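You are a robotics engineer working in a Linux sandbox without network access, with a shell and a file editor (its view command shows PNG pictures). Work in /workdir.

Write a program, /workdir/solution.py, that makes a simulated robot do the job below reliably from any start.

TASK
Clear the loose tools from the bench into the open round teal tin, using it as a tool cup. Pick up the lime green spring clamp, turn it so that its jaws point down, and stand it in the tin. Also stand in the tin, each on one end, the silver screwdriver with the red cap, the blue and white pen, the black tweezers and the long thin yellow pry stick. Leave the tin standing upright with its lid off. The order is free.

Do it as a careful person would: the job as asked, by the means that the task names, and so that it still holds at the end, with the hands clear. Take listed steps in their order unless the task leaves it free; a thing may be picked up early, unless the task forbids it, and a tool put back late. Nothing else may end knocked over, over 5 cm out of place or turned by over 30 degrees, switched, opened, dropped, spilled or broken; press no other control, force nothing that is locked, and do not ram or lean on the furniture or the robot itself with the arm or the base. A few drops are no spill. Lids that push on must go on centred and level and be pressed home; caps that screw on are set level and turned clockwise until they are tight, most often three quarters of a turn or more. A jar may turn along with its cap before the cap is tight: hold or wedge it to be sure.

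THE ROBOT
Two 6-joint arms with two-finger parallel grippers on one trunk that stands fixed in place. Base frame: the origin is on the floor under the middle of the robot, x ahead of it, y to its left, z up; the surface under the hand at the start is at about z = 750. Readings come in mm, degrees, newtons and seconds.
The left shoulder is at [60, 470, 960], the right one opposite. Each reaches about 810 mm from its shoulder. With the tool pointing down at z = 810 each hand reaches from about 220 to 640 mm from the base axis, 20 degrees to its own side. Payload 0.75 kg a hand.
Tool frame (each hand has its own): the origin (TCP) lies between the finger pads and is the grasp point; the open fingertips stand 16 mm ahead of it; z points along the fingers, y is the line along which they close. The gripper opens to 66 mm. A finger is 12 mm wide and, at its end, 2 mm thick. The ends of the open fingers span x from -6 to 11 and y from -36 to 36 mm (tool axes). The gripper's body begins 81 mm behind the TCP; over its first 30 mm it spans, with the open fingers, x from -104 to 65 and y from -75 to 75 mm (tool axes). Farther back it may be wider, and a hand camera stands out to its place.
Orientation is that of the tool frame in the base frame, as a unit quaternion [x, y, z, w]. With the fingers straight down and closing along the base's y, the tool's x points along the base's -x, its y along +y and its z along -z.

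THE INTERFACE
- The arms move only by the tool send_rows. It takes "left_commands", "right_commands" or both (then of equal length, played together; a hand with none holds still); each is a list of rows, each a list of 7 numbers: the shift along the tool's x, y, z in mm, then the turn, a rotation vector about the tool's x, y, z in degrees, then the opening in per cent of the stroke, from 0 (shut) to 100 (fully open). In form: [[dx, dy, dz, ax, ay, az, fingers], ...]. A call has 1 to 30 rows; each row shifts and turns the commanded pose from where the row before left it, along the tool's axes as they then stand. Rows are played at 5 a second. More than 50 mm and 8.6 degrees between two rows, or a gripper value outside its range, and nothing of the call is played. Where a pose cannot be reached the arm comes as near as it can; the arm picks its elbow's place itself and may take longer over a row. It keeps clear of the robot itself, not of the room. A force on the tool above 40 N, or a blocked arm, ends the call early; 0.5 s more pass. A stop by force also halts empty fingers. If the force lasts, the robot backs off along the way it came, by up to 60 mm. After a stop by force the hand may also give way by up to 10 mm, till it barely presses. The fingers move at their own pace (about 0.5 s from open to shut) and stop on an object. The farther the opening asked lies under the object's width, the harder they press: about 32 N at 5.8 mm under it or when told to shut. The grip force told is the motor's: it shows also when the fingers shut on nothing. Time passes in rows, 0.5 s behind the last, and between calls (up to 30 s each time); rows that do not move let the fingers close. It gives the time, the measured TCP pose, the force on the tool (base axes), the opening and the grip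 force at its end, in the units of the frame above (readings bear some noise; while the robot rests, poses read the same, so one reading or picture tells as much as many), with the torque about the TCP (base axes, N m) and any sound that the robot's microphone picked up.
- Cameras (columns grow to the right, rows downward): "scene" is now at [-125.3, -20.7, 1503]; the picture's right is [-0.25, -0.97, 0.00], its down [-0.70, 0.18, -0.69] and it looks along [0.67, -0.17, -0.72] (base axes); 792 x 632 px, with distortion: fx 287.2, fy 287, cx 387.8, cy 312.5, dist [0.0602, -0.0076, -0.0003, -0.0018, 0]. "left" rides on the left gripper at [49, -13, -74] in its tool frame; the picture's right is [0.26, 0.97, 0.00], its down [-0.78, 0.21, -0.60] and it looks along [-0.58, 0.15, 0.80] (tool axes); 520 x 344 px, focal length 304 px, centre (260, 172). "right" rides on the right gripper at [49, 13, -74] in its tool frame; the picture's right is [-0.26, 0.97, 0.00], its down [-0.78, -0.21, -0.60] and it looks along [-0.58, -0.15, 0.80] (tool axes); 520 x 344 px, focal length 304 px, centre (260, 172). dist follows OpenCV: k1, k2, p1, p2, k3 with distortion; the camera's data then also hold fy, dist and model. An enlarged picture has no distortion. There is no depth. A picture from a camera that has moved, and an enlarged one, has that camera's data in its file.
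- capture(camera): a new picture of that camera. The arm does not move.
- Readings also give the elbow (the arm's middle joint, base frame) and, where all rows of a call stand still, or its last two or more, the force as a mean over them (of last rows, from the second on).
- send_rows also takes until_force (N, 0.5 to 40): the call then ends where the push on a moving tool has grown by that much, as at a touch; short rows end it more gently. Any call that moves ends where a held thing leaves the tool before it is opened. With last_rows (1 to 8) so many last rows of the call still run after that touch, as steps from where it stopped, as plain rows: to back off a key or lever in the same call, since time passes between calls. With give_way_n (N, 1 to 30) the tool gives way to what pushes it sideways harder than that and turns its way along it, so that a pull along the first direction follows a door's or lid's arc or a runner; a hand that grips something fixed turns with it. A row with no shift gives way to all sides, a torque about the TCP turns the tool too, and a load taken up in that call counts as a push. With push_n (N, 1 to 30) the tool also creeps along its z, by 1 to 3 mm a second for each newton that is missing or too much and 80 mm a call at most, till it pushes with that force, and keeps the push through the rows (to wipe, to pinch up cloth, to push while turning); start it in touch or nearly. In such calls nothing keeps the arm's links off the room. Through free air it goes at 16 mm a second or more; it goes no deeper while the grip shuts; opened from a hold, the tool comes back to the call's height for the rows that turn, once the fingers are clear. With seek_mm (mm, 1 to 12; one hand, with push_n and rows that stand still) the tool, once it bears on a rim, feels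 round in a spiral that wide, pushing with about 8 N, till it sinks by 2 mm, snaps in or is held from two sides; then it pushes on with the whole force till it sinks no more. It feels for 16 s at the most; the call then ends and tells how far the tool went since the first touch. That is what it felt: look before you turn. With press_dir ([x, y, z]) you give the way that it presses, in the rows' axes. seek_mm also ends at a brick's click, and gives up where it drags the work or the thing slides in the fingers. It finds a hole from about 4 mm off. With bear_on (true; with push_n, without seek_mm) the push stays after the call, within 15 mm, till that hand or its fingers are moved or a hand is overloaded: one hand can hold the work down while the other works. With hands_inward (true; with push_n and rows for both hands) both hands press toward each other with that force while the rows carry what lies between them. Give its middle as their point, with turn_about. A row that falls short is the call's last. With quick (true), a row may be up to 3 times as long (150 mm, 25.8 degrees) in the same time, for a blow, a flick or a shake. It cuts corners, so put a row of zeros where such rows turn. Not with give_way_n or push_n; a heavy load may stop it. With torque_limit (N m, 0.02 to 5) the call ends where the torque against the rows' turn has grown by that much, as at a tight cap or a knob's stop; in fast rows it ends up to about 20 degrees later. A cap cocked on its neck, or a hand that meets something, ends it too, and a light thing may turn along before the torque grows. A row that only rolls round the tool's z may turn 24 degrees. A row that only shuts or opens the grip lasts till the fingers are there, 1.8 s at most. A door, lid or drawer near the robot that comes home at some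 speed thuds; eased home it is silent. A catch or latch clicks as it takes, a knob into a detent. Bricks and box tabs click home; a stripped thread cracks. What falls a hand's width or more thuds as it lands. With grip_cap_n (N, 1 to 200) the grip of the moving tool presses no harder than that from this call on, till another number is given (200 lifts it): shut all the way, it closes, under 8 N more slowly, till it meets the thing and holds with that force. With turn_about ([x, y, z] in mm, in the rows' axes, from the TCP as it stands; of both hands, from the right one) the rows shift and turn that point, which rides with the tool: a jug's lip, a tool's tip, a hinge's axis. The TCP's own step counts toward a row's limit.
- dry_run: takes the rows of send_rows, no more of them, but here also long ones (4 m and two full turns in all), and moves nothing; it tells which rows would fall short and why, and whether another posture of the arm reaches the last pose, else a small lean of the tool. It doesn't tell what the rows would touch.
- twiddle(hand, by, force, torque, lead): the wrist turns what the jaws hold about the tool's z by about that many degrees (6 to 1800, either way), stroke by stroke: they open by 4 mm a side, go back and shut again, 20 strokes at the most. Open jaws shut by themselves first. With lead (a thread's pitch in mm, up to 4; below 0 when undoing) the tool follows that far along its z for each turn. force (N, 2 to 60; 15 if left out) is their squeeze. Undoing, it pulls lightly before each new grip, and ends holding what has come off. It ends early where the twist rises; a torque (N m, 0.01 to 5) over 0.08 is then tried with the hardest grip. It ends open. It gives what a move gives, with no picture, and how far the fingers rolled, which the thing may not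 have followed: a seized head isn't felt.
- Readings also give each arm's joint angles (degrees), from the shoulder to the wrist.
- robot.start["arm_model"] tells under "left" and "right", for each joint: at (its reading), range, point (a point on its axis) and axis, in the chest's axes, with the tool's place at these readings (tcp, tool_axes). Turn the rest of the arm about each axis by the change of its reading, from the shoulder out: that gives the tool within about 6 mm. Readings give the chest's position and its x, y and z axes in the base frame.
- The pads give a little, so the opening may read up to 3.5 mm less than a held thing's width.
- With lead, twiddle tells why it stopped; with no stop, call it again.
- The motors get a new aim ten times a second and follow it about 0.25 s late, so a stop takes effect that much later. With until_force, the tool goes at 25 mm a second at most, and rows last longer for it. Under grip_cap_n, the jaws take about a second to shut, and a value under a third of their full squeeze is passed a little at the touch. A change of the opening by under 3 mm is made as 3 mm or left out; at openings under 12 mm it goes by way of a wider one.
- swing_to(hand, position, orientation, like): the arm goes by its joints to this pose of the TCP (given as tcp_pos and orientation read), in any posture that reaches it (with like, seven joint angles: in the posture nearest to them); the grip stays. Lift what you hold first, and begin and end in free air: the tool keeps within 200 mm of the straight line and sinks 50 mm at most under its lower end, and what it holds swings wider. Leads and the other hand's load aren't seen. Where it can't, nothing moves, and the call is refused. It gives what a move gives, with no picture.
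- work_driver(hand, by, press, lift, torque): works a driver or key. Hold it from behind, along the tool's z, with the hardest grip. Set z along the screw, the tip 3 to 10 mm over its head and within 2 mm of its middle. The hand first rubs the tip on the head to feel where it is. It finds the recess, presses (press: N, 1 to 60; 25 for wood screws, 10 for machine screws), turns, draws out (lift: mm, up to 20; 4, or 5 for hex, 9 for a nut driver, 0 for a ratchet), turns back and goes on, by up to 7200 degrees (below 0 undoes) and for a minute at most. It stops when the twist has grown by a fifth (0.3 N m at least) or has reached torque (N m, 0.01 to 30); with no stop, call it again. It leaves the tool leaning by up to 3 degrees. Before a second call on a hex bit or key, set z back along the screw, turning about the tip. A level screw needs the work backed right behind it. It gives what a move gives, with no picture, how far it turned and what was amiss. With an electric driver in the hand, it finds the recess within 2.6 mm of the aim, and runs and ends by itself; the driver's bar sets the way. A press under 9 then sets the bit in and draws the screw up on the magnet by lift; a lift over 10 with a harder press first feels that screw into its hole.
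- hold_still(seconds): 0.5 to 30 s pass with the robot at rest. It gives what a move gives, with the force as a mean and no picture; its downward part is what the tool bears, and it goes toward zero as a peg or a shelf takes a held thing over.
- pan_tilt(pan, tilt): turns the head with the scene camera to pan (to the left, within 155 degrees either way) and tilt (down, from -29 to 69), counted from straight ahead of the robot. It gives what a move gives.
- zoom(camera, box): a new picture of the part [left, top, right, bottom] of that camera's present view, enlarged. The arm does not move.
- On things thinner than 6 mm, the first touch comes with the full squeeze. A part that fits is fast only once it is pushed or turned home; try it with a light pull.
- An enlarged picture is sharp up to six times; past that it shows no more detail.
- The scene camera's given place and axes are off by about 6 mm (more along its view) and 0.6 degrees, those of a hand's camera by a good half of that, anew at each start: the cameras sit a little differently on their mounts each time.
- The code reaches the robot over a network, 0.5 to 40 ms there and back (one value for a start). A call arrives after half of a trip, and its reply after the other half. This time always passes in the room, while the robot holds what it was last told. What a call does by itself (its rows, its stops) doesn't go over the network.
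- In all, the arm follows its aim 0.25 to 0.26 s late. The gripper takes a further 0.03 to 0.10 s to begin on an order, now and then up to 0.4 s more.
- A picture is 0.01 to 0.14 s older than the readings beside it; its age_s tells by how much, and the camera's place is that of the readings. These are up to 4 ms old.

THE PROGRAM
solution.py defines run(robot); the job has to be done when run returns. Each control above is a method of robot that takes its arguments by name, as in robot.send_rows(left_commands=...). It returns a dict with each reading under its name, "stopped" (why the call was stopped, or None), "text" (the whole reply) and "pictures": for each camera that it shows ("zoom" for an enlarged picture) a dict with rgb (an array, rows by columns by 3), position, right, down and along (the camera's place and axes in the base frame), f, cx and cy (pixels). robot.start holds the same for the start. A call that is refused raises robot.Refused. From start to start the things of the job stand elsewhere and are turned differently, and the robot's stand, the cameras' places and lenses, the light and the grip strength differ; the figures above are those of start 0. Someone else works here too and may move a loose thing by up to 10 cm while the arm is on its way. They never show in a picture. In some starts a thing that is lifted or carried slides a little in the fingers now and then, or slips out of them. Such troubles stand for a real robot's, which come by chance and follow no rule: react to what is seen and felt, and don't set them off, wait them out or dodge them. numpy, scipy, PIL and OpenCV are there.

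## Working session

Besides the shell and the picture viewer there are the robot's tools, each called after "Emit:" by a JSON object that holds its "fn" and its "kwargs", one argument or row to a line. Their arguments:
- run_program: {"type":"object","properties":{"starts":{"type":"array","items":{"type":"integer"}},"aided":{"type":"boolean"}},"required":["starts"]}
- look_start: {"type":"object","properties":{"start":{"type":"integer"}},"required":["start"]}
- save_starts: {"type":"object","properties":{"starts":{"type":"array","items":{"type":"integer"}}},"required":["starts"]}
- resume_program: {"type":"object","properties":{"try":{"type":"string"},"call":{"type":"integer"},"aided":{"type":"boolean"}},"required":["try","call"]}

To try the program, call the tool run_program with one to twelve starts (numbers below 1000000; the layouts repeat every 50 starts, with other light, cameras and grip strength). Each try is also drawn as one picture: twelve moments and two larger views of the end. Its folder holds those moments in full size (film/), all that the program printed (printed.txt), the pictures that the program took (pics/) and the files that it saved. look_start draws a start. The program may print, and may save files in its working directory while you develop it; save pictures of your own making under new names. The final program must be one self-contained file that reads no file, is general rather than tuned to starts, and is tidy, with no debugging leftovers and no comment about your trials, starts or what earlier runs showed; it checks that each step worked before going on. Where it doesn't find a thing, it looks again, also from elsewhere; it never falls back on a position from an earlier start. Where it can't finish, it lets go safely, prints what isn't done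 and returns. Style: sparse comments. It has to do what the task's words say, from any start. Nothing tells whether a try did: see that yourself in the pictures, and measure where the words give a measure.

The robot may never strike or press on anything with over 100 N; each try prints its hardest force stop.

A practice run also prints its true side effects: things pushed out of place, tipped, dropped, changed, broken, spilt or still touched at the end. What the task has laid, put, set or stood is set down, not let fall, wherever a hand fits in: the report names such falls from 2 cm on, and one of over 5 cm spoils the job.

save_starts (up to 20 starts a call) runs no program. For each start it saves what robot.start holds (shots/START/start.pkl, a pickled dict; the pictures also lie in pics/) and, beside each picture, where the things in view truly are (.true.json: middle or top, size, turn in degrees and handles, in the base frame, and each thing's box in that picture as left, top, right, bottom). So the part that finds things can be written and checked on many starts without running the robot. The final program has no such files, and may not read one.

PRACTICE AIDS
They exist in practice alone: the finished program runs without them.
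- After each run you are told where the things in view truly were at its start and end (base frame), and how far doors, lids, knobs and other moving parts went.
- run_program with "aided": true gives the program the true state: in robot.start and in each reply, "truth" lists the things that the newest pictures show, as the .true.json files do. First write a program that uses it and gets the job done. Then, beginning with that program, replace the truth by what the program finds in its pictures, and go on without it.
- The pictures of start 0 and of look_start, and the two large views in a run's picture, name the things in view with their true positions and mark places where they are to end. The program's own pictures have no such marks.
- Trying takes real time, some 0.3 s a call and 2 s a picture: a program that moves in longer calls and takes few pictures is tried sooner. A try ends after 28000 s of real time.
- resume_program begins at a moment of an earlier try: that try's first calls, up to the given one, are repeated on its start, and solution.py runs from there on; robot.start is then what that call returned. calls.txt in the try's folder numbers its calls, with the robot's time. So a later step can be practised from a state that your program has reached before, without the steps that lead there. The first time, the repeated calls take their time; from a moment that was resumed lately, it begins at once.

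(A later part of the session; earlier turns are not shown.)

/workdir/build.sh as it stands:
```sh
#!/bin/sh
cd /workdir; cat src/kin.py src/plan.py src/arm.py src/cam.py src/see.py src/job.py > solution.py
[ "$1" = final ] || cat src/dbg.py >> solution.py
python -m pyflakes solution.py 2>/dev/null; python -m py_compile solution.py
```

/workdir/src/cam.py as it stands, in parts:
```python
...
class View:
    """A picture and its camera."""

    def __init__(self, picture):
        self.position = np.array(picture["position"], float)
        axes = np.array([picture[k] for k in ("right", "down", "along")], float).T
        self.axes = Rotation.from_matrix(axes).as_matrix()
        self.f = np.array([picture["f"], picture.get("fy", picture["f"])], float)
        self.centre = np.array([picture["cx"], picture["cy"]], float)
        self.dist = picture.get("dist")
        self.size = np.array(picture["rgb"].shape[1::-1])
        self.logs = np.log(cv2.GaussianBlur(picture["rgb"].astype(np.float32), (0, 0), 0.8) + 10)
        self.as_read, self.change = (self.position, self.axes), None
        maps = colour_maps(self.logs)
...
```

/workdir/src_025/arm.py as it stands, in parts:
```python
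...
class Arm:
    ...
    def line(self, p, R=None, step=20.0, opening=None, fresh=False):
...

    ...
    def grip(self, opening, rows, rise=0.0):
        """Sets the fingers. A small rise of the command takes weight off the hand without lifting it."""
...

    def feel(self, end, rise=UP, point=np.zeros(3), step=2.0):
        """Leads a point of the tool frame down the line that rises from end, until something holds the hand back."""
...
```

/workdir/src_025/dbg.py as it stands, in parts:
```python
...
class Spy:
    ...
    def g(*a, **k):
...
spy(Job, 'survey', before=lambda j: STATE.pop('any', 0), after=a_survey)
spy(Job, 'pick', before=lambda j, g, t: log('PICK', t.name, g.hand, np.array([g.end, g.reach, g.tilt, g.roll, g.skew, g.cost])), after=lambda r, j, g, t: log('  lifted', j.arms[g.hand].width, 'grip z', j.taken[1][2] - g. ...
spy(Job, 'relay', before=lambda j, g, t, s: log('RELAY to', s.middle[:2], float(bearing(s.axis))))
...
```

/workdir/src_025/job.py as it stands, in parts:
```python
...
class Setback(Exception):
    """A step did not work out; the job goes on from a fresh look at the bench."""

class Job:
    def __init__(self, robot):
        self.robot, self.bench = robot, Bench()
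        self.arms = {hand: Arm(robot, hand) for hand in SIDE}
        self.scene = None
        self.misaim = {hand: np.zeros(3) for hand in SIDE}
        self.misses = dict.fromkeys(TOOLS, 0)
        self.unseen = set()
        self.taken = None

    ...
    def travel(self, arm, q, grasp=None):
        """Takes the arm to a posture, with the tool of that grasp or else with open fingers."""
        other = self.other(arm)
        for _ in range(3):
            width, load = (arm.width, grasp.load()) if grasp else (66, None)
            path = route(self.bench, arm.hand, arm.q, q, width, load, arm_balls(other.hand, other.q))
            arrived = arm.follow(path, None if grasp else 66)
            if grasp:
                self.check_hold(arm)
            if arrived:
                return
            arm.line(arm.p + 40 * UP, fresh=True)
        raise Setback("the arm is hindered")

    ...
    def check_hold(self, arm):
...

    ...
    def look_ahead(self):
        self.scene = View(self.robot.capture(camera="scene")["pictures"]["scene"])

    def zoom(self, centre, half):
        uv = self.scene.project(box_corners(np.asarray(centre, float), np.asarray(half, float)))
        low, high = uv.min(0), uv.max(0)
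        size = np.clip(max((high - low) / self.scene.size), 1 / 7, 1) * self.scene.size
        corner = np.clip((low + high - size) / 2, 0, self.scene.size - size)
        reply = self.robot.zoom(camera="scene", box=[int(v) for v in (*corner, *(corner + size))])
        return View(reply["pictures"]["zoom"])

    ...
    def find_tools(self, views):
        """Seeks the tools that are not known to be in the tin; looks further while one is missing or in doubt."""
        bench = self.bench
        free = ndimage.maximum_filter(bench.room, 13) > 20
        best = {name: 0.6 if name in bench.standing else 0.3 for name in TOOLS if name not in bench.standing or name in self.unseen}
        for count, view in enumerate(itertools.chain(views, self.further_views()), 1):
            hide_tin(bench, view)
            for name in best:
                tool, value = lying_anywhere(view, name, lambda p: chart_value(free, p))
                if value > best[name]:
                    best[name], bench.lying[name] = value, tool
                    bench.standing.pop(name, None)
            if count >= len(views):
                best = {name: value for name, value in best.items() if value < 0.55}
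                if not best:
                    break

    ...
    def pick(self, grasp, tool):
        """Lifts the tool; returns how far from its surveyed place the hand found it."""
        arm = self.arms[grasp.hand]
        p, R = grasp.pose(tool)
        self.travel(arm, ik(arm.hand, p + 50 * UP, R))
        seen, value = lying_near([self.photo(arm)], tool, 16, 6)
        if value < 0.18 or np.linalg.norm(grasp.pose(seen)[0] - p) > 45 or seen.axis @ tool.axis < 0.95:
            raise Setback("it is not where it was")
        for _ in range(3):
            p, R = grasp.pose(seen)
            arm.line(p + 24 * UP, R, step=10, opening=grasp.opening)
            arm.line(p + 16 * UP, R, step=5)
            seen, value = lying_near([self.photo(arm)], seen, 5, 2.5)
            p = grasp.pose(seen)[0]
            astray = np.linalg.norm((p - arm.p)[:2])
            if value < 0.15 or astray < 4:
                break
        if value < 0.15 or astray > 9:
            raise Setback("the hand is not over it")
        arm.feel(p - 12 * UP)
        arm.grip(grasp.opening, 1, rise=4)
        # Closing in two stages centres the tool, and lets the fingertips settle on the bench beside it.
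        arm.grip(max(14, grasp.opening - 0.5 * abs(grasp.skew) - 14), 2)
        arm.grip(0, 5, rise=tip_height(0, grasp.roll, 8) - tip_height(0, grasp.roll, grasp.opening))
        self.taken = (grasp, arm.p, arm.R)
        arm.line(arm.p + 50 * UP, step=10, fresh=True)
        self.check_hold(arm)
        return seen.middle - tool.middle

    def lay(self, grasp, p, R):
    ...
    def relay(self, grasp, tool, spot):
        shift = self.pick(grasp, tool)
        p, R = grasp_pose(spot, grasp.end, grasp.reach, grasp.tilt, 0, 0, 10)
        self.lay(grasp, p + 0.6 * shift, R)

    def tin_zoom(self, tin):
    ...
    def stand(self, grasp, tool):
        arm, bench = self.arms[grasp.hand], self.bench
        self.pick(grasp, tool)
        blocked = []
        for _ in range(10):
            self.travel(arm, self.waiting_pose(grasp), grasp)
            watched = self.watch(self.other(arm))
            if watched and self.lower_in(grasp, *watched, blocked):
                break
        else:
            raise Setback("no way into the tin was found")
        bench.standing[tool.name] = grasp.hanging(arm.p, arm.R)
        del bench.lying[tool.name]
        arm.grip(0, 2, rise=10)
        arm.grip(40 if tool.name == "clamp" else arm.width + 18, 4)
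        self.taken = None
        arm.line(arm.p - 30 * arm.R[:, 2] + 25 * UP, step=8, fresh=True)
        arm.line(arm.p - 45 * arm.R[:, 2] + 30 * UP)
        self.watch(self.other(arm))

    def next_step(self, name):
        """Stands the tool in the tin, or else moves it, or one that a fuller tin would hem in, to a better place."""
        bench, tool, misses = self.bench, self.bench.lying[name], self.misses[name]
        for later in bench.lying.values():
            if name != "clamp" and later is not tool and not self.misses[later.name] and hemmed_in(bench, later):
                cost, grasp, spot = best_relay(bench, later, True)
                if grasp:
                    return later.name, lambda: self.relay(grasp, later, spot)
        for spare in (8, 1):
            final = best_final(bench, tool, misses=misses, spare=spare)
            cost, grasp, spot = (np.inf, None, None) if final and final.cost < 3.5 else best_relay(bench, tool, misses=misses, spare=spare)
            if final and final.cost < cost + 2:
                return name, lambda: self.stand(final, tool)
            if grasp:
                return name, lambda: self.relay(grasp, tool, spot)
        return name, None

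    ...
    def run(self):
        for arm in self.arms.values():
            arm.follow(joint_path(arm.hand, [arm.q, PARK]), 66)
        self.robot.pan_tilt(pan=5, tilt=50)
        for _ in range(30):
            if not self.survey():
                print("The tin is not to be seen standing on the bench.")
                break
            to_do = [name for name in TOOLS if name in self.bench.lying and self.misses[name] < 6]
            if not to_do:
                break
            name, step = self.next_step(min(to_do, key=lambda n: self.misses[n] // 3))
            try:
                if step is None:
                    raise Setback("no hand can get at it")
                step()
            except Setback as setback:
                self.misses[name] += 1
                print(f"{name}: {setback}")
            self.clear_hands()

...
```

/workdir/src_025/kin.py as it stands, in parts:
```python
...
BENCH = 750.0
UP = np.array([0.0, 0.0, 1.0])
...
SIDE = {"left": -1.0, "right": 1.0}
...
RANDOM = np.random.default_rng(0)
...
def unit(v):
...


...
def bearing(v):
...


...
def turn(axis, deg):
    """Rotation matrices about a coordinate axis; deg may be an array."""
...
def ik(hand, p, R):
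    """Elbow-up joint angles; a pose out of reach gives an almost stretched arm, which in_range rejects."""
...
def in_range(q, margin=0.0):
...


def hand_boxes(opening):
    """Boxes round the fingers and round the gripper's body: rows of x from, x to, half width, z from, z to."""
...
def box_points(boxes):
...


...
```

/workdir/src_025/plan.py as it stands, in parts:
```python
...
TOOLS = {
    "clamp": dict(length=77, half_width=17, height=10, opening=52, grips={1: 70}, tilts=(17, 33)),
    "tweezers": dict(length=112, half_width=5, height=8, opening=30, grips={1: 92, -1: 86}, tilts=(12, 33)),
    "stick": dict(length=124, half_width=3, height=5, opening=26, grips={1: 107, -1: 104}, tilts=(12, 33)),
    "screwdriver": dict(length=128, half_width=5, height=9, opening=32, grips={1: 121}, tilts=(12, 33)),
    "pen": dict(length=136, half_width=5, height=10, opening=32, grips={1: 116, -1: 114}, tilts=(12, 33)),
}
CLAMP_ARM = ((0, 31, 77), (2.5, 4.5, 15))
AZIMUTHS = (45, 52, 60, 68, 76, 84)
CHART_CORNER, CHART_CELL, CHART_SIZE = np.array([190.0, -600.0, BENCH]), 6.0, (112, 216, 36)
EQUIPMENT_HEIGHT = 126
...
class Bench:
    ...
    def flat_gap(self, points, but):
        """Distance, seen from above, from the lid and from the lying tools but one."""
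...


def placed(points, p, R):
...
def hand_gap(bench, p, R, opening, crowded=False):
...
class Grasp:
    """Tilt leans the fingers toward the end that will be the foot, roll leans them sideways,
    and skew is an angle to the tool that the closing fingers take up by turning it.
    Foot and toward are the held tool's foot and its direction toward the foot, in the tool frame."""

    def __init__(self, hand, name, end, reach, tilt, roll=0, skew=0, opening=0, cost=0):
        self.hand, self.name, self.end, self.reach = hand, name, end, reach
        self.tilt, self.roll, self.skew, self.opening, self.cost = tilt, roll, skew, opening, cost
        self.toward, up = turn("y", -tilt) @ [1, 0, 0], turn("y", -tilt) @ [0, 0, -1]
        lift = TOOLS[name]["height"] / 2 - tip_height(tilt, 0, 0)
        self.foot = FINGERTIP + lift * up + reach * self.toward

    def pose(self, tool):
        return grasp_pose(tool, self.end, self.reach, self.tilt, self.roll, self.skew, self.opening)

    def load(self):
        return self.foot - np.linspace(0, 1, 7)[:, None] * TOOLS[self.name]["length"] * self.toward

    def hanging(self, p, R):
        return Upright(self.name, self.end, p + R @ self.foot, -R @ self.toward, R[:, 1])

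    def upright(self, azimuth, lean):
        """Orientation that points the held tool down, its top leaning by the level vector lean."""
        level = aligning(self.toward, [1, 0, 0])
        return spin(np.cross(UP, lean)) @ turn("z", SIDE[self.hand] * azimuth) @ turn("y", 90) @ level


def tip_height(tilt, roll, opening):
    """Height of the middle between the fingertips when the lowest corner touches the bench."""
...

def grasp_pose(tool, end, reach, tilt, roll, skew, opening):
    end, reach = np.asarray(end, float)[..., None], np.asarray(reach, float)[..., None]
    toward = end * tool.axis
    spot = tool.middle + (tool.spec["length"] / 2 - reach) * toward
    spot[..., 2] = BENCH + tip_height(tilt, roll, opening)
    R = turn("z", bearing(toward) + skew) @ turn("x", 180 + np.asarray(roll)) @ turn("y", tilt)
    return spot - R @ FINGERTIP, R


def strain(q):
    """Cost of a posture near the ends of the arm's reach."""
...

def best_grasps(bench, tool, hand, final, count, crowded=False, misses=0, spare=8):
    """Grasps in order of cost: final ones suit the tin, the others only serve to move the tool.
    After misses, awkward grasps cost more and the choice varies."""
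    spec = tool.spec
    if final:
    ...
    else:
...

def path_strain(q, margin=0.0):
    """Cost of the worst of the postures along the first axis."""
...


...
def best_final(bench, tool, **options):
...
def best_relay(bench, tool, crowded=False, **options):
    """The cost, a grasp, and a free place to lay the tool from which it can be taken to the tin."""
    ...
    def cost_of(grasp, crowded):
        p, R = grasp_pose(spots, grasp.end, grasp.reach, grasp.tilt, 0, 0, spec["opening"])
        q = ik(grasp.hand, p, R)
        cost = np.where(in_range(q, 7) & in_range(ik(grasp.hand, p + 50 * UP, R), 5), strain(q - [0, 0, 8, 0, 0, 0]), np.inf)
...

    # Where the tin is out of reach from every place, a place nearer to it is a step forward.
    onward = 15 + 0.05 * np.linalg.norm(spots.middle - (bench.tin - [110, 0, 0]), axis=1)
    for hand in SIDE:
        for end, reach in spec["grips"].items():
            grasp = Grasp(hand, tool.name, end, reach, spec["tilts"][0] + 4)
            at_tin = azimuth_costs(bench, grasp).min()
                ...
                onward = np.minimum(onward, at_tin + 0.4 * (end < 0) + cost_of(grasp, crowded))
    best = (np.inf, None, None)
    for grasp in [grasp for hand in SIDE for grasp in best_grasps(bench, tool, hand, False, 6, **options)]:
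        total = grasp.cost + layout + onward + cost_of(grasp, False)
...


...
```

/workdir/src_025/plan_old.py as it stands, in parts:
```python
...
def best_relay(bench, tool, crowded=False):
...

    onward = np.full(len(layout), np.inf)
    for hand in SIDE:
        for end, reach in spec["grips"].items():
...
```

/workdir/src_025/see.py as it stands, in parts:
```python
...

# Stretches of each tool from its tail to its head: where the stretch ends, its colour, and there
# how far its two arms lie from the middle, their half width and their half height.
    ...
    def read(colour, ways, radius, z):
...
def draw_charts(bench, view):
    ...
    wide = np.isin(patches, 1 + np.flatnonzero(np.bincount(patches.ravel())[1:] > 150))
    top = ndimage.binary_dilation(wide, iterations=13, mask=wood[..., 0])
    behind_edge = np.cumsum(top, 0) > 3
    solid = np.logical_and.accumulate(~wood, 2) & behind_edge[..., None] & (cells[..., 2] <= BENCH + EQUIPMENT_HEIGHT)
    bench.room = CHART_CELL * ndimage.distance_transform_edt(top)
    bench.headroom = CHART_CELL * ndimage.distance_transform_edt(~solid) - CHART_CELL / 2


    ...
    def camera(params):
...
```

```bash
cd /workdir && python - <<'EOF'
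def edit(path, pairs):
    s=open(path).read()
    for a,b in pairs:
        assert s.count(a)==1,(path,a,s.count(a)); s=s.replace(a,b)
    open(path,'w').write(s)

s=open('src/plan.py').read()
a=s.index("def best_grasps("); b=s.index("def path_strain(")
s=s[:a]+'''def grasp_choices(name, final):
    """Rows of end, reach, aside, tilt, roll, skew, opening and cost. Final grasps suit the tin, the others only move the tool."""
    spec = TOOLS[name]
    length, opening = spec["length"], spec["opening"]
    if final:
        holds = [(end, reach, 0, opening, 0.4 * (end < 0)) for end, reach in spec["grips"].items()]
        tilts, usual, rolls = np.linspace(*spec["tilts"], 4), spec["tilts"][0] + 6, range(-12, 13, 6)
        skews = (-12, 0, 12) if name in ("clamp", "screwdriver") else range(-24, 25, 12)
    else:
        spots = [(part * length, 0, opening, 12 * abs(part - 0.5)**2) for part in (0.2, 0.35, 0.5, 0.65, 0.8)]
        if name == "clamp":
            spots = [(34, 0, 40, 0), (69, HANDLE_SPREAD, 19, 2.5), (69, -HANDLE_SPREAD, 19, 2.5)]
        holds = [(end, s if end > 0 else length - s, *rest) for end in (1, -1) for s, *rest in spots]
        tilts, usual, rolls, skews = (-44, -36, -24, -12, 0, 12, 24, 33, 38), 0, range(-24, 25, 4), range(-42, 43, 14)
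    return np.array([(end, reach, aside, tilt, roll, skew, min(width + 0.5 * abs(skew), 64), cost + 0.03 * abs(tilt - usual))
                     for end, reach, aside, width, cost in holds for tilt in tilts for roll in rolls for skew in skews
                     if not aside or abs(skew) < 15], float)


def best_grasps(bench, tool, hand, final, count, crowded=False, misses=0, spare=8):
    """Grasps in order of cost. After misses, awkward grasps cost more and the choice varies."""
    choices = grasp_choices(tool.name, final)
    end, reach, aside, tilt, roll, skew, openings, cost = choices.T
    p, R = grasp_pose(tool, end, reach, aside, tilt, roll, skew, openings)
    q, above = ik(hand, p, R), ik(hand, p + 50 * UP, R)
    # Rolled, the upper finger may pass over the tool. Tilted backward, the camera sees it at a grazing angle.
    perch = openings * np.sin(np.radians(roll)) / tool.spec["height"]
    awkward = 5 * perch**2 + (0.006 if tool.name == "clamp" else 0.003) * skew**2 + 0.005 * np.minimum(0, tilt + 6)**2
    kinds = np.unique(choices[:, :4], axis=0, return_inverse=True)[1].ravel()
    cost = cost + (1 + misses) * awkward + 5 * misses * RANDOM.random(len(kinds))[kinds] + strain(q)
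    ok = np.flatnonzero(in_range(q, 3) & in_range(above, 2) & (awkward < 14))
    found = []
    for i in ok[np.argsort(cost[ok])]:
        if len(found) >= count and cost[i] > found[count - 1].cost:
            break
        gap = hand_gap(bench, p[i] + np.outer([0, 25, 50], UP), R[i], openings[i], crowded).min()
        tips = placed(box_points(hand_boxes(openings[i])[0]), p[i], R[i])
        room = bench.flat_gap(tips[tips[:, 2] < BENCH + 14], tool.name).min()
        if gap > spare and room > spare - 5:
            total = cost[i] + 0.2 * max(0, 24 - gap) + 0.3 * max(0, 12 - room)
            found.append(Grasp(hand, tool.name, *choices[i, :7], total))
            found.sort(key=lambda g: g.cost)
    return found[:count]


'''+s[b:]
open('src/plan.py','w').write(s)
edit('src/plan.py',[
('CLAMP_ARM = ((0, 31, 77), (2.5, 4.5, 15))\n','CLAMP_ARM = ((0, 31, 77), (2.5, 4.5, 15))\nHANDLE_SPREAD, HANDLE_SPLAY = 13.0, 13.0\n'),
('''    """Tilt leans the fingers toward the end that will be the foot, roll leans them sideways,
    and skew is an angle to the tool that the closing fingers take up by turning it.
''','''    """Tilt leans the fingers toward the end that will be the foot, roll leans them sideways, and skew is an angle
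    to the tool that the closing fingers take up by turning it. Aside moves them over to one of the clamp's handles.
'''),
('''    def __init__(self, hand, name, end, reach, tilt, roll=0, skew=0, opening=0, cost=0):
        self.hand, self.name, self.end, self.reach = hand, name, end, reach
''','''    def __init__(self, hand, name, end, reach, aside, tilt, roll=0, skew=0, opening=0, cost=0):
        self.hand, self.name, self.end, self.reach, self.aside = hand, name, end, reach, aside
'''),
('''        return grasp_pose(tool, self.end, self.reach, self.tilt, self.roll, self.skew, self.opening)
''','''        return grasp_pose(tool, self.end, self.reach, self.aside, self.tilt, self.roll, self.skew, self.opening)

    def laying_pose(self, tool):
        return grasp_pose(tool, self.end, self.reach, self.aside, self.tilt, 0, 0, 0)
'''),
('''def grasp_pose(tool, end, reach, tilt, roll, skew, opening):
    end, reach = np.asarray(end, float)[..., None], np.asarray(reach, float)[..., None]
    toward = end * tool.axis
    spot = tool.middle + (tool.spec["length"] / 2 - reach) * toward
    spot[..., 2] = BENCH + tip_height(tilt, roll, opening)
    R = turn("z", bearing(toward) + skew) @ turn("x", 180 + np.asarray(roll)) @ turn("y", tilt)
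''','''def grasp_pose(tool, end, reach, aside, tilt, roll, skew, opening):
    toward = np.expand_dims(end, -1) * tool.axis
    spot = tool.middle + np.expand_dims(tool.spec["length"] / 2 - reach, -1) * toward
    spot += np.expand_dims(aside, -1) * np.cross(UP, tool.axis)
    spot[..., 2] = BENCH + tip_height(tilt, roll, opening)
    R = turn("z", bearing(toward) + skew - HANDLE_SPLAY * np.sign(aside)) @ turn("x", 180 + np.asarray(roll)) @ turn("y", tilt)
'''),
('''        p, R = grasp_pose(spots, grasp.end, grasp.reach, grasp.tilt, 0, 0, spec["opening"])
''','''        p, R = grasp.laying_pose(spots)
'''),
('Grasp(hand, tool.name, end, reach, spec["tilts"][0] + 4)','Grasp(hand, tool.name, end, reach, 0, spec["tilts"][0] + 4)'),
])
edit('src/see.py',[
('''    top = ndimage.binary_dilation(wide, iterations=13, mask=wood[..., 0])
''','''    spots, _ = ndimage.label(~wood[..., 0], np.ones((3, 3)))
    wood[np.bincount(spots.ravel())[spots] <= KNOT_CELLS] = True
    top = ndimage.binary_dilation(wide, iterations=13, mask=wood[..., 0])
'''),
('''    bench.headroom = CHART_CELL * ndimage.distance_transform_edt(~solid) - CHART_CELL / 2
''','''    bench.headroom = CHART_CELL * (ndimage.distance_transform_edt(~solid) - ndimage.distance_transform_edt(solid) + solid - 0.5)
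'''),
('''# Stretches of each tool''','''KNOT_CELLS = 8

# Stretches of each tool'''),
])
edit('src/cam.py',[
('''    """A picture and its camera."""

    def __init__(self, picture):
        self.position = np.array(picture["position"], float)
''','''    """A picture and its camera, whose given place is moved by shift."""

    def __init__(self, picture, shift=0.0):
        self.position = np.array(picture["position"], float) + shift
'''),
])
edit('src/job.py',[
('''        self.scene = None
''','''        self.scene, self.scene_shift, self.shifts = None, np.zeros(3), []
'''),
('''        self.scene = View(self.robot.capture(camera="scene")["pictures"]["scene"])
''','''        """The head camera's error is taken to be the mean of the shifts at which the hands have found the tools."""
        self.scene_shift = sum(self.shifts, np.zeros(3)) / (len(self.shifts) + 0.2)
        self.scene = View(self.robot.capture(camera="scene")["pictures"]["scene"], self.scene_shift)
'''),
('return View(reply["pictures"]["zoom"])','return View(reply["pictures"]["zoom"], self.scene_shift)'),
('''        """Seeks the tools that are not known to be in the tin; looks further while one is missing or in doubt."""
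''','''        """Seeks all the tools on the bench; looks further while one is in doubt, or seen neither there nor in the tin."""
'''),
('''        best = {name: 0.6 if name in bench.standing else 0.3 for name in TOOLS if name not in bench.standing or name in self.unseen}
''','''        best = dict.fromkeys(TOOLS, 0.42)
'''),
('''                best = {name: value for name, value in best.items() if value < 0.55}
''','''                best = {name: value for name, value in best.items() if value < 0.55 and (name not in bench.standing or name in self.unseen)}
'''),
('''        """Lifts the tool; returns how far from its surveyed place the hand found it."""
''',''),
('''        if value < 0.18 or np.linalg.norm(grasp.pose(seen)[0] - p) > 45 or seen.axis @ tool.axis < 0.95:
            raise Setback("it is not where it was")
        for _ in range(3):
            p, R = grasp.pose(seen)
''','''        shift = grasp.pose(seen)[0] - p
        if value < 0.11 or np.linalg.norm(shift) > 45 or seen.axis @ tool.axis < 0.95:
            raise Setback("it is not where it was")
        self.shifts.append(self.scene_shift + shift)
        if len(self.shifts) == 1 and np.linalg.norm(shift) > 12:
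            raise Rethink
        for _ in range(3):
            p, R = grasp.pose(seen)
            if not in_range(ik(arm.hand, p, R) - [0, 0, 4, 0, 0, 0]):
                raise Setback("it is out of reach that way")
'''),
('if value < 0.15 or astray < 4:','if value < 0.11 or astray < 4:'),
('if value < 0.15 or astray > 9:','if value < 0.11 or astray > 9:'),
('''        arm.feel(p - 12 * UP)
        arm.grip(grasp.opening, 1, rise=4)
        # Closing in two stages centres the tool, and lets the fingertips settle on the bench beside it.
        arm.grip(max(14, grasp.opening - 0.5 * abs(grasp.skew) - 14), 2)
        arm.grip(0, 5, rise=tip_height(0, grasp.roll, 8) - tip_height(0, grasp.roll, grasp.opening))
''','''        # Closing in two stages centres the tool, and lets the fingertips settle on the bench beside it.
        for opening, rows in ((max(14, grasp.opening - 0.5 * abs(grasp.skew) - 14), 2), (0, 5)):
            arm.feel(p - 18 * UP)
            arm.grip(arm.opening, 1, rise=3)
            arm.grip(opening, rows)
'''),
('''        self.check_hold(arm)
        return seen.middle - tool.middle
''','''        self.check_hold(arm)
'''),
('''        shift = self.pick(grasp, tool)
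        p, R = grasp_pose(spot, grasp.end, grasp.reach, grasp.tilt, 0, 0, 10)
        self.lay(grasp, p + 0.6 * shift, R)
''','''        self.pick(grasp, tool)
        self.lay(grasp, *grasp.laying_pose(spot))
'''),
('''        arm.line(arm.p - 30 * arm.R[:, 2] + 25 * UP, step=8, fresh=True)
''','''        # A rising finger could lift the screwdriver out again by its cap.
        back = 45 * unit(arm.R[:, 2] * [-1, -1, 0]) if tool.name == "screwdriver" else 25 * UP - 30 * arm.R[:, 2]
        arm.line(arm.p + back, step=8, fresh=True)
'''),
('for spare in (8, 1):','for spare in (8, 1, -7):'),
('''            except Setback as setback:
                self.misses[name] += 1
''','''            except Rethink:
                pass
            except Setback as setback:
                self.misses[name] += 1
'''),
('''class Job:
''','''class Rethink(Exception):
    """What the hand has seen calls for a new plan."""


class Job:
'''),
])
edit('src/dbg.py',[('np.array([g.end, g.reach, g.tilt, g.roll, g.skew, g.cost]))','np.array([g.end, g.reach, g.tilt, g.roll, g.skew, g.cost]), "aside %d" % g.aside, "fix", j.scene_shift[:2])')])
EOF
./build.sh; cat > t23.py <<'EOF'
from t15 import *
def show(b,name,m=0):
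    for spare in (8,1,-7):
        t0=time.time(); f=best_final(b,b.lying[name],misses=m,spare=spare); c,g,s=best_relay(b,b.lying[name],misses=m,spare=spare)
        d=lambda g: '%s e%d r%d a%d t%d roll%d sk%d o%d c%.1f q%s'%(g.hand,g.end,g.reach,g.aside,g.tilt,g.roll,g.skew,g.opening,g.cost,ik(g.hand,*g.pose(b.lying[name])).round())
        print(name,spare,'final',f and d(f),'| relay %.1f'%c,g and d(g),s and (s.middle[:2],round(bearing(s.axis))),'%.1fs'%(time.time()-t0))
        if f or g: break
for d,sh in (('025_start64',(0,0)),('025_start64',(-12,7)),('025_start14',(0,0)),('025_start20',(0,0)),('025_start20',(24,6)),('025_start21',(0,0))):
    b=load('runs/'+d); print(d,sh)
    sh=np.array([*sh,0]); b.tin=b.tin+sh
    for t in b.lying.values(): t.middle=t.middle+sh
    k=np.round(sh/6).astype(int); b.room=np.roll(b.room,k[:2],(0,1)); b.headroom=np.roll(b.headroom,k[:2],(0,1))
    show(b,'clamp'); show(b,'clamp',1)
    if '20' in d: show(b,'tweezers')
EOF
python t23.py
```

```text
025_start64 (0, 0)
clamp 8 final None | relay 9.4 right e1 r69 a13 t33 roll-12 sk-14 o26 c6.6 q[ 28.  63.  49.  31.  44. 102.] (array([460.,  30.]), 15) 0.2s
clamp 8 final None | relay 15.5 right e1 r69 a13 t33 roll-12 sk-14 o26 c12.6 q[ 28.  63.  49.  31.  44. 102.] (array([460.,  30.]), 15) 0.2s
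025_start64 (-12, 7)
clamp 8 final None | relay 24.8 right e1 r69 a13 t12 roll-24 sk0 o19 c5.8 q[ 36.  61.  50.   0.  43. 115.] (array([440.,  30.]), 105) 0.3s
clamp 8 final None | relay 28.4 right e1 r69 a13 t24 roll-20 sk0 o19 c10.2 q[31. 61. 51. 22. 43. 95.] (array([440.,  80.]), 90) 0.3s
025_start14 (0, 0)
clamp 8 final None | relay 23.8 right e-1 r8 a13 t-12 roll20 sk0 o19 c5.2 q[ 35.  62.  46.   3.  49. -67.] (array([420.,  55.]), 90) 0.3s
clamp 8 final None | relay 26.7 right e1 r69 a13 t12 roll-20 sk0 o19 c8.0 q[ 35.  62.  47.   3.  48. 113.] (array([420.,  55.]), 90) 0.3s
025_start20 (0, 0)
clamp 8 final None | relay 7.0 right e-1 r8 a13 t0 roll24 sk0 o19 c6.6 q[ 50.  54.  64. -27.  55. -11.] (array([420., -70.]), -30) 1.0s
clamp 8 final None | relay 10.6 right e1 r69 a13 t12 roll-20 sk0 o19 c10.1 q[ 46.  46.  78. -19.  36. 162.] (array([420., -95.]), -45) 1.0s
tweezers 8 final None | relay 10.6 left e1 r22 a0 t12 roll8 sk28 o44 c9.7 q[ 38.  55.  59.   5.  53. 128.] (array([380., 280.]), 150) 1.8s
025_start20 (24, 6)
clamp 8 final None | relay 7.0 right e-1 r8 a13 t0 roll24 sk0 o19 c6.6 q[ 48.  58.  54. -25.  59. -15.] (array([440., -70.]), -30) 0.8s
clamp 8 final None | relay 11.1 right e-1 r8 a13 t0 roll24 sk0 o19 c10.7 q[ 48.  58.  54. -25.  59. -15.] (array([440., -70.]), -30) 0.8s
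tweezers 8 final None | relay 10.7 left e1 r22 a0 t12 roll8 sk28 o44 c9.7 q[ 36.  59.  51.   5.  57. 127.] (array([380., 305.]), 135) 1.4s
025_start21 (0, 0)
clamp 8 final None | relay 6.2 right e1 r69 a13 t0 roll-16 sk0 o19 c4.9 q[ 45.  62.  46. -13.  62. 143.] (array([ 380., -220.]), 105) 0.6s
clamp 8 final None | relay 8.2 right e1 r69 a13 t0 roll-16 sk0 o19 c7.0 q[ 45.  62.  46. -13.  62. 143.] (array([ 380., -220.]), 105) 0.6s
```

```bash
cd /workdir && cat > ed.py <<'EOF'
def edit(path, pairs):
    s=open(path).read()
    for a,b in pairs:
        assert s.count(a)==1,(path,a,s.count(a)); s=s.replace(a,b)
    open(path,'w').write(s)
EOF
python - <<'EOF'
from ed import edit
s=open('src/plan.py').read()
a=s.index("    found = []\n    for i in ok["); b=s.index("def path_strain(")
s=s[:a]+'''    found, limit = {}, np.inf
    for i in ok[np.argsort(cost[ok])]:
        rival = min(limit, found[kinds[i]].cost) if kinds[i] in found else limit
        if cost[i] >= rival:
            continue
        gap = hand_gap(bench, p[i] + np.outer([0, 25, 50], UP), R[i], openings[i], crowded).min()
        tips = placed(box_points(hand_boxes(openings[i])[0]), p[i], R[i])
        room = bench.flat_gap(tips[tips[:, 2] < BENCH + 14], tool.name).min()
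        total = cost[i] + 0.2 * max(0, 24 - gap) + 0.3 * max(0, 12 - room)
        if gap > spare and room > spare - 5 and total < rival:
            found[kinds[i]] = Grasp(hand, tool.name, *choices[i, :7], total)
            limit = sorted([g.cost for g in found.values()] + [np.inf] * count)[count - 1]
    return sorted(found.values(), key=lambda g: g.cost)[:count]


'''+s[b:]
open('src/plan.py','w').write(s)
edit('src/plan.py',[('"""Grasps in order of cost. After misses, awkward grasps cost more and the choice varies."""','"""The best grasp of each hold and tilt, in order of cost. After misses, awkward ones cost more and the choice varies."""'),
('awkward = 5 * perch**2 + (0.006','awkward = 5 * perch**2 + 0.003 * roll**2 + (0.006'),
('best_grasps(bench, tool, hand, False, 6, **options)','best_grasps(bench, tool, hand, False, 8, **options)')])
EOF
./build.sh; python t23.py
```

```text
025_start64 (0, 0)
clamp 8 final None | relay 9.9 right e1 r69 a13 t33 roll-12 sk-14 o26 c7.0 q[ 28.  63.  49.  31.  44. 102.] (array([460.,  30.]), 15) 0.3s
clamp 8 final None | relay 16.3 right e1 r69 a13 t33 roll-12 sk-14 o26 c13.5 q[ 28.  63.  49.  31.  44. 102.] (array([460.,  30.]), 15) 0.2s
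025_start64 (-12, 7)
clamp 8 final None | relay 25.3 right e1 r69 a13 t33 roll-12 sk-14 o26 c7.0 q[ 29.  61.  53.  31.  42. 102.] (array([440.,  80.]), 105) 0.3s
clamp 8 final None | relay 30.8 right e1 r69 a13 t24 roll-20 sk0 o19 c12.6 q[31. 61. 51. 22. 43. 95.] (array([440.,  80.]), 90) 0.2s
025_start14 (0, 0)
clamp 8 final None | relay 13.0 right e-1 r8 a13 t0 roll24 sk14 o26 c11.0 q[ 38.  62.  47.  -8.  49. -70.] (array([420., -70.]), -90) 0.2s
clamp 8 final None | relay 25.1 right e1 r69 a13 t0 roll-24 sk14 o26 c22.7 q[ 38.  61.  47.  -8.  48. 109.] (array([420., -70.]), -90) 0.2s
025_start20 (0, 0)
clamp 8 final None | relay 8.7 right e-1 r8 a13 t0 roll24 sk0 o19 c8.3 q[ 50.  54.  64. -27.  55. -11.] (array([420., -70.]), -30) 0.9s
clamp 8 final None | relay 13.0 right e1 r69 a13 t12 roll-20 sk0 o19 c12.5 q[ 46.  46.  78. -19.  36. 162.] (array([420., -95.]), -45) 0.8s
tweezers 8 final None | relay 10.8 left e1 r22 a0 t12 roll8 sk28 o44 c9.9 q[ 38.  55.  59.   5.  53. 128.] (array([380., 280.]), 150) 1.4s
025_start20 (24, 6)
clamp 8 final None | relay 8.7 right e-1 r8 a13 t0 roll24 sk0 o19 c8.3 q[ 48.  58.  54. -25.  59. -15.] (array([440., -70.]), -30) 0.8s
clamp 8 final None | relay 13.7 right e-1 r8 a13 t0 roll20 sk0 o19 c13.3 q[ 47.  59.  51. -20.  62. -19.] (array([440., -70.]), -30) 0.8s
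tweezers 8 final None | relay 10.9 left e1 r22 a0 t12 roll8 sk28 o44 c9.9 q[ 36.  59.  51.   5.  57. 127.] (array([380., 305.]), 135) 1.2s
025_start21 (0, 0)
clamp 8 final None | relay 6.9 right e1 r69 a13 t0 roll-16 sk0 o19 c5.7 q[ 45.  62.  46. -13.  62. 143.] (array([ 380., -220.]), 105) 0.6s
clamp 8 final None | relay 9.6 right e1 r69 a13 t12 roll-12 sk0 o19 c8.3 q[ 40.  56.  57.   1.  50. 131.] (array([ 380., -220.]), 105) 0.6s
```

```bash
cd /workdir && python - <<'EOF'
from ed import edit
edit('src/plan.py',[('''    # Where the tin is out of reach from every place, a place nearer to it is a step forward.
    onward = 15 + 0.05 * np.linalg.norm(spots.middle - (bench.tin - [110, 0, 0]), axis=1)
''','''    onward = np.full(len(layout), np.inf)
'''),
('''    best = (np.inf, None, None)
    for grasp in [grasp for hand in SIDE for grasp in best_grasps(bench, tool, hand, False, 8''','''    # A place that both hands can reach will also do, at the price of a second move.
    onward = np.minimum(onward, onward.min(initial=np.inf) + 3 + 0.02 * np.linalg.norm(spots.middle[:, :2] - [380, 0], axis=1))
    best = (np.inf, None, None)
    for grasp in [grasp for hand in SIDE for grasp in best_grasps(bench, tool, hand, False, 8''')])
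EOF
./build.sh; python t23.py
```

```text
025_start64 (0, 0)
clamp 8 final None | relay 9.9 right e1 r69 a13 t33 roll-12 sk-14 o26 c7.0 q[ 28.  63.  49.  31.  44. 102.] (array([460.,  30.]), 15) 0.2s
clamp 8 final None | relay 16.3 right e1 r69 a13 t33 roll-12 sk-14 o26 c13.5 q[ 28.  63.  49.  31.  44. 102.] (array([460.,  30.]), 15) 0.2s
025_start64 (-12, 7)
clamp 8 final None | relay 12.5 right e1 r69 a13 t12 roll-24 sk0 o19 c7.6 q[ 36.  61.  50.   0.  43. 115.] (array([440.,   5.]), 90) 0.2s
clamp 8 final None | relay 17.5 right e1 r69 a13 t24 roll-20 sk0 o19 c12.6 q[31. 61. 51. 22. 43. 95.] (array([440.,   5.]), 90) 0.2s
025_start14 (0, 0)
clamp 8 final None | relay 11.2 right e-1 r8 a13 t-12 roll20 sk0 o19 c6.4 q[ 35.  62.  46.   3.  49. -67.] (array([440.,   5.]), 90) 0.2s
clamp 8 final None | relay 15.3 right e1 r69 a13 t12 roll-20 sk0 o19 c10.4 q[ 35.  62.  47.   3.  48. 113.] (array([440.,   5.]), 90) 0.2s
025_start20 (0, 0)
clamp 8 final None | relay 8.7 right e-1 r8 a13 t0 roll24 sk0 o19 c8.3 q[ 50.  54.  64. -27.  55. -11.] (array([420., -70.]), -30) 0.9s
clamp 8 final None | relay 13.0 right e1 r69 a13 t12 roll-20 sk0 o19 c12.5 q[ 46.  46.  78. -19.  36. 162.] (array([420., -95.]), -45) 1.0s
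tweezers 8 final None | relay 10.8 left e1 r22 a0 t12 roll8 sk28 o44 c9.9 q[ 38.  55.  59.   5.  53. 128.] (array([380., 280.]), 150) 1.3s
025_start20 (24, 6)
clamp 8 final None | relay 8.7 right e-1 r8 a13 t0 roll24 sk0 o19 c8.3 q[ 48.  58.  54. -25.  59. -15.] (array([440., -70.]), -30) 0.9s
clamp 8 final None | relay 13.7 right e-1 r8 a13 t0 roll20 sk0 o19 c13.3 q[ 47.  59.  51. -20.  62. -19.] (array([440., -70.]), -30) 0.9s
tweezers 8 final None | relay 10.9 left e1 r22 a0 t12 roll8 sk28 o44 c9.9 q[ 36.  59.  51.   5.  57. 127.] (array([380., 305.]), 135) 1.0s
025_start21 (0, 0)
clamp 8 final None | relay 6.9 right e1 r69 a13 t0 roll-16 sk0 o19 c5.7 q[ 45.  62.  46. -13.  62. 143.] (array([ 380., -220.]), 105) 0.6s
clamp 8 final None | relay 9.6 right e1 r69 a13 t12 roll-12 sk0 o19 c8.3 q[ 40.  56.  57.   1.  50. 131.] (array([ 380., -220.]), 105) 0.5s
```

Emit:
{"fn": "run_program", "kwargs": {
  "starts": [64,20,14,25],
  "aided": true
}}

```text
start 64: the program ran to its end; ended at 528 s after 460 calls; force stops 1, the hardest at 40 N; side effects: none; picture: runs/028_start64/film.png
truly, at the start (base frame, mm): lime spring clamp middle [605.0, -40.0, 755.0], turned -69.0 degrees; teal tin top [546.0, 93.0, 754.0], turned 113.0 degrees; red capped screwdriver middle [476.0, 158.0, 755.0], turned 90.0 degrees; blue pen middle [497.0, -196.0, 755.0], turned -21.0 degrees; black tweezers middle [519.0, 265.0, 754.0], turned 11.0 degrees; yellow pry stick middle [489.0, 358.0, 752.0], turned -11.0 degrees; red capped screwdriver swivel middle [476.0, 223.0, 755.0], turned to -0.0 degrees (shut 0.0, open 360.0); black tweezers leg middle [519.0, 261.0, 754.0], turned to -0.0 degrees (shut 0.0, open 4.0); teal tin lid middle [600.0, 330.0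, 755.0], turned -90.0 degrees; teal tin middle [546.0, 93.0, 781.0], turned 113.0 degrees; shielded earpiece speaker middle [697.0, 330.0, 754.0], turned -88.0 degrees; heating plate switch middle [713.0, 260.0, 782.0], turned to -9.0 degrees (shut -9.0, open 9.0); small glue cap middle [475.0, 629.0, 751.0], turned -90.0 degrees; squeezed glue tube middle [548.0, 594.0, 757.0], turned -90.0 degrees; blue test board middle [673.0, 494.0, 757.0], turned -45.0 degrees; clear mixed flex bag middle [723.0, 332.0, 754.0]
truly, at the end (base frame, mm): lime spring clamp middle [562.0, 84.0, 793.0], turned -83.0 degrees; teal tin top [548.0, 93.0, 754.0], turned 112.0 degrees; red capped screwdriver middle [557.0, 102.0, 802.0], turned 18.0 degrees; blue pen middle [558.0, 111.0, 813.0], turned -165.0 degrees; black tweezers middle [561.0, 94.0, 799.0], turned 13.0 degrees; yellow pry stick middle [555.0, 87.0, 808.0], turned -4.0 degrees; small glue cap middle [475.0, 629.0, 751.0], turned -90.0 degrees; squeezed glue tube middle [548.0, 594.0, 757.0], turned -90.0 degrees; teal tin lid middle [600.0, 330.0, 755.0], turned -90.0 degrees; pink pick middle [642.0, 620.0, 761.0], turned -28.0 degrees; right white box middle [642.0, 631.0, 778.0], turned -93.0 degrees; blue test board middle [673.0, 494.0, 757.0], turned -45.0 degrees
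truly, parts that move: red capped screwdriver swivel turns from 0 (shut) to 360 (open) degrees: -0 at the start, -0.8 to 13.3 on the way, 13.3 at the end; black tweezers leg turns from 0 (shut) to 4 (open) degrees: -0 at the start, -0 to 3.9 on the way, -0 at the end; heating plate switch turns from -9 (shut) to 9 (open) degrees: -9 at the start, -9 to -9 on the way, -9 at the end; clamp arm turns from 0 (shut) to 28 (open) degrees: -0 at the start, -0 to 28 on the way, -0 at the end; test button slides from 0 (shut) to 2 (open) mm: -0 at the start, -0 to -0 on the way, -0 at the end; heat dial turns from 0 (shut) to 180 (open) degrees: 0 at the start, 0 to 0 on the way, 0 at the end; cleaner start button slides from 0 (shut) to 2 (open) mm: -0 at the start, -0 to -0 on the way, -0 at the end

start 20: the program ran to its end; ended at 679 s after 561 calls; force stops 0; side effects: none; picture: runs/028_start20/film.png
truly, at the start (base frame, mm): lime spring clamp middle [545.0, -49.0, 755.0], turned -90.0 degrees; teal tin top [457.0, 96.0, 754.0], turned 4.0 degrees; red capped screwdriver middle [326.0, 94.0, 754.0], turned 119.0 degrees; blue pen middle [353.0, -184.0, 755.0], turned 72.0 degrees; black tweezers middle [549.0, 128.0, 754.0], turned -118.0 degrees; yellow pry stick middle [418.0, 211.0, 752.0], turned -14.0 degrees; red capped screwdriver swivel middle [294.0, 150.0, 754.0], turned to 0.0 degrees (shut 0.0, open 360.0); teal tin middle [457.0, 96.0, 781.0], turned 4.0 degrees; teal tin lid middle [500.0, 330.0, 755.0], turned -90.0 degrees; black tweezers leg middle [545.0, 130.0, 754.0], turned to -0.0 degrees (shut 0.0, open 4.0); heating plate switch middle [613.0, 260.0, 782.0], turned to -9.0 degrees (shut -9.0, open 9.0);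 heat dial middle [603.0, 114.0, 779.0], turned to 0.0 degrees (shut 0.0, open 180.0); shielded earpiece speaker middle [597.0, 330.0, 754.0], turned -88.0 degrees; clamp arm middle [529.0, -49.0, 755.0], turned to -0.0 degrees (shut 0.0, open 28.0); clear mixed flex bag middle [623.0, 332.0, 754.0]; slim earpiece speaker middle [625.0, 331.0, 753.0], turned -91.0 degrees
truly, at the end (base frame, mm): lime spring clamp middle [461.0, 82.0, 792.0], turned -72.0 degrees; teal tin top [455.0, 96.0, 754.0], turned 3.0 degrees; red capped screwdriver middle [469.0, 98.0, 802.0], turned -19.0 degrees; blue pen middle [476.0, 106.0, 815.0], turned -22.0 degrees; black tweezers middle [463.0, 88.0, 798.0], turned 159.0 degrees; yellow pry stick middle [435.0, 110.0, 815.0], turned -70.0 degrees; squeezed glue tube middle [448.0, 594.0, 757.0], turned -90.0 degrees; teal tin lid middle [500.0, 330.0, 755.0], turned -90.0 degrees; pink pick middle [542.0, 620.0, 761.0], turned -28.0 degrees; right white box middle [542.0, 631.0, 778.0], turned -93.0 degrees; blue test board middle [573.0, 494.0, 757.0], turned -45.0 degrees; curing button middle [620.0, -490.0, 813.0], slid to -0.0 (shut 0.0, open 2.0); removed phone display middle [574.0, 669.0, 807.0], turned -128.0 degrees; white film scrap middle [472.0, 740.0, 763.0], turned -60.0 degrees; glue pot lid middle [588.0, -353.0, 766.0], turned -90.0 degrees; large foam tray middle [471.0, 748.0, 761.0], turned -95.0 degrees
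truly, parts that move: red capped screwdriver swivel turns from 0 (shut) to 360 (open) degrees: 0 at the start, -0.1 to 18.2 on the way, 18.2 at the end; black tweezers leg turns from 0 (shut) to 4 (open) degrees: -0 at the start, -0 to 3.9 on the way, -0 at the end; heating plate switch turns from -9 (shut) to 9 (open) degrees: -9 at the start, -9 to -9 on the way, -9 at the end; heat dial turns from 0 (shut) to 180 (open) degrees: 0 at the start, 0 to 0 on the way, 0 at the end; clamp arm turns from 0 (shut) to 28 (open) degrees: -0 at the start, -0 to 28 on the way, -0 at the end; curing button slides from 0 (shut) to 2 (open) mm: -0 at the start, -0 to -0 on the way, -0 at the end; cleaner start button slides from 0 (shut) to 2 (open) mm: -0 at the start, -0 to -0 on the way, -0 at the end; cleaner lid turns from 0 (shut) to 105 (open) degrees: -0 at the start, -0 to -0 on the way, -0 at the end

start 14: the program ran to its end; ended at 548 s after 472 calls; force stops 0; side effects: none; picture: runs/028_start14/film.png
truly, at the start (base frame, mm): lime spring clamp middle [605.0, -40.0, 755.0], turned -69.0 degrees; teal tin top [546.0, 93.0, 754.0], turned 113.0 degrees; red capped screwdriver middle [476.0, 158.0, 755.0], turned 90.0 degrees; blue pen middle [497.0, -196.0, 755.0], turned -21.0 degrees; black tweezers middle [519.0, 265.0, 754.0], turned 11.0 degrees; yellow pry stick middle [489.0, 358.0, 752.0], turned -11.0 degrees; red capped screwdriver swivel middle [476.0, 223.0, 755.0], turned to -0.0 degrees (shut 0.0, open 360.0); black tweezers leg middle [519.0, 261.0, 754.0], turned to -0.0 degrees (shut 0.0, open 4.0); teal tin middle [546.0, 93.0, 781.0], turned 113.0 degrees; teal tin lid middle [600.0, 330.0, 755.0], turned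 -90.0 degrees; heating plate switch middle [713.0, 260.0, 782.0], turned to -9.0 degrees (shut -9.0, open 9.0); heat dial middle [703.0, 114.0, 779.0], turned to 0.0 degrees (shut 0.0, open 180.0); shielded earpiece speaker middle [697.0, 330.0, 754.0], turned -88.0 degrees; clamp arm middle [590.0, -46.0, 755.0], turned to -0.0 degrees (shut 0.0, open 28.0); clear mixed flex bag middle [723.0, 332.0, 754.0]; curing button middle [720.0, -490.0, 813.0], slid to -0.0 (shut 0.0, open 2.0)
truly, at the end (base frame, mm): lime spring clamp middle [555.0, 82.0, 792.0], turned -87.0 degrees; teal tin top [546.0, 92.0, 754.0], turned 113.0 degrees; red capped screwdriver middle [556.0, 100.0, 802.0], turned 15.0 degrees; blue pen middle [558.0, 109.0, 812.0], turned -166.0 degrees; black tweezers middle [564.0, 90.0, 804.0], turned -53.0 degrees; yellow pry stick middle [568.0, 96.0, 807.0], turned -39.0 degrees; small glue cap middle [475.0, 629.0, 751.0], turned -90.0 degrees; squeezed glue tube middle [548.0, 594.0, 757.0], turned -90.0 degrees; teal tin lid middle [600.0, 330.0, 755.0], turned -90.0 degrees; pink pick middle [642.0, 620.0, 761.0], turned -28.0 degrees; right white box middle [642.0, 631.0, 778.0], turned -93.0 degrees; blue test board middle [673.0, 494.0, 757.0], turned -45.0 degrees; large foam tray middle [571.0, 748.0, 761.0], turned -95.0 degrees; white tablet frame middle [561.0, 753.0, 753.0], turned -96.0 degrees
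truly, parts that move: red capped screwdriver swivel turns from 0 (shut) to 360 (open) degrees: -0 at the start, -14.1 to 2.5 on the way, -5.2 at the end; black tweezers leg turns from 0 (shut) to 4 (open) degrees: -0 at the start, -0 to 3.9 on the way, -0 at the end; heating plate switch turns from -9 (shut) to 9 (open) degrees: -9 at the start, -9 to -9 on the way, -9 at the end; heat dial turns from 0 (shut) to 180 (open) degrees: 0 at the start, 0 to 0 on the way, 0 at the end; clamp arm turns from 0 (shut) to 28 (open) degrees: -0 at the start, -0 to 28 on the way, -0 at the end; curing button slides from 0 (shut) to 2 (open) mm: -0 at the start, -0 to -0 on the way, -0 at the end; test button slides from 0 (shut) to 2 (open) mm: -0 at the start, -0 to -0 on the way, -0 at the end; cleaner start button slides from 0 (shut) to 2 (open) mm: -0 at the start, -0 to -0 on the way, -0 at the end

start 25: the program ran to its end; ended at 454 s after 400 calls; force stops 0; side effects: none; picture: runs/028_start25/film.png
truly, at the start (base frame, mm): lime spring clamp middle [505.0, -75.0, 755.0], turned -92.0 degrees; teal tin top [474.0, 18.0, 754.0], turned -14.0 degrees; red capped screwdriver middle [390.0, 119.0, 754.0], turned -142.0 degrees; blue pen middle [437.0, -126.0, 755.0], turned -77.0 degrees; black tweezers middle [553.0, 112.0, 754.0], turned -176.0 degrees; yellow pry stick middle [481.0, 220.0, 752.0], turned -69.0 degrees; teal tin middle [474.0, 18.0, 781.0], turned -14.0 degrees; clamp arm middle [489.0, -75.0, 755.0], turned to -0.0 degrees (shut 0.0, open 28.0); red capped screwdriver swivel middle [338.0, 79.0, 754.0], turned to 0.0 degrees (shut 0.0, open 360.0); teal tin lid middle [550.0, 330.0, 755.0], turned -90.0 degrees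; black tweezers leg middle [553.0, 116.0, 754.0], turned to -0.0 degrees (shut 0.0, open 4.0); glue brush middle [620.0, -112.0, 754.0], turned -90.0 degrees; test button middle [645.0, -25.0, 773.0], slid to -0.0 (shut 0.0, open 2.0); heating plate switch middle [663.0, 260.0, 782.0], turned to -9.0 degrees (shut -9.0, open 9.0); logic board middle [635.0, -210.0, 751.0], turned -86.0 degrees; heat dial middle [653.0, 114.0, 779.0], turned to 0.0 degrees (shut 0.0, open 180.0)
truly, at the end (base frame, mm): lime spring clamp middle [466.0, 29.0, 792.0], turned 97.0 degrees; teal tin top [474.0, 18.0, 754.0], turned -14.0 degrees; red capped screwdriver middle [488.0, 10.0, 803.0], turned 12.0 degrees; blue pen middle [457.0, 5.0, 814.0], turned -100.0 degrees; black tweezers middle [484.0, 22.0, 802.0], turned -161.0 degrees; yellow pry stick middle [488.0, 17.0, 804.0], turned -168.0 degrees; squeezed glue tube middle [498.0, 594.0, 757.0], turned -90.0 degrees; teal tin lid middle [550.0, 330.0, 755.0], turned -90.0 degrees; pink pick middle [592.0, 620.0, 761.0], turned -28.0 degrees; right white box middle [592.0, 631.0, 778.0], turned -93.0 degrees; blue test board middle [623.0, 494.0, 757.0], turned -45.0 degrees; white film scrap middle [522.0, 740.0, 763.0], turned -60.0 degrees; curing button middle [670.0, -490.0, 813.0], slid to -0.0 (shut 0.0, open 2.0); large foam tray middle [521.0, 748.0, 761.0], turned -95.0 degrees; removed phone display middle [624.0, 669.0, 807.0], turned -128.0 degrees; white tablet frame middle [511.0, 753.0, 753.0], turned -96.0 degrees
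truly, parts that move: clamp arm turns from 0 (shut) to 28 (open) degrees: -0 at the start, -0 to 28 on the way, -0 at the end; red capped screwdriver swivel turns from 0 (shut) to 360 (open) degrees: 0 at the start, -2.1 to 5 on the way, 5 at the end; black tweezers leg turns from 0 (shut) to 4 (open) degrees: -0 at the start, -0 to 3.9 on the way, -0 at the end; test button slides from 0 (shut) to 2 (open) mm: -0 at the start, -0 to -0 on the way, -0 at the end; heating plate switch turns from -9 (shut) to 9 (open) degrees: -9 at the start, -9 to -9 on the way, -9 at the end; heat dial turns from 0 (shut) to 180 (open) degrees: 0 at the start, 0 to 0 on the way, 0 at the end; curing button slides from 0 (shut) to 2 (open) mm: -0 at the start, -0 to -0 on the way, -0 at the end
```

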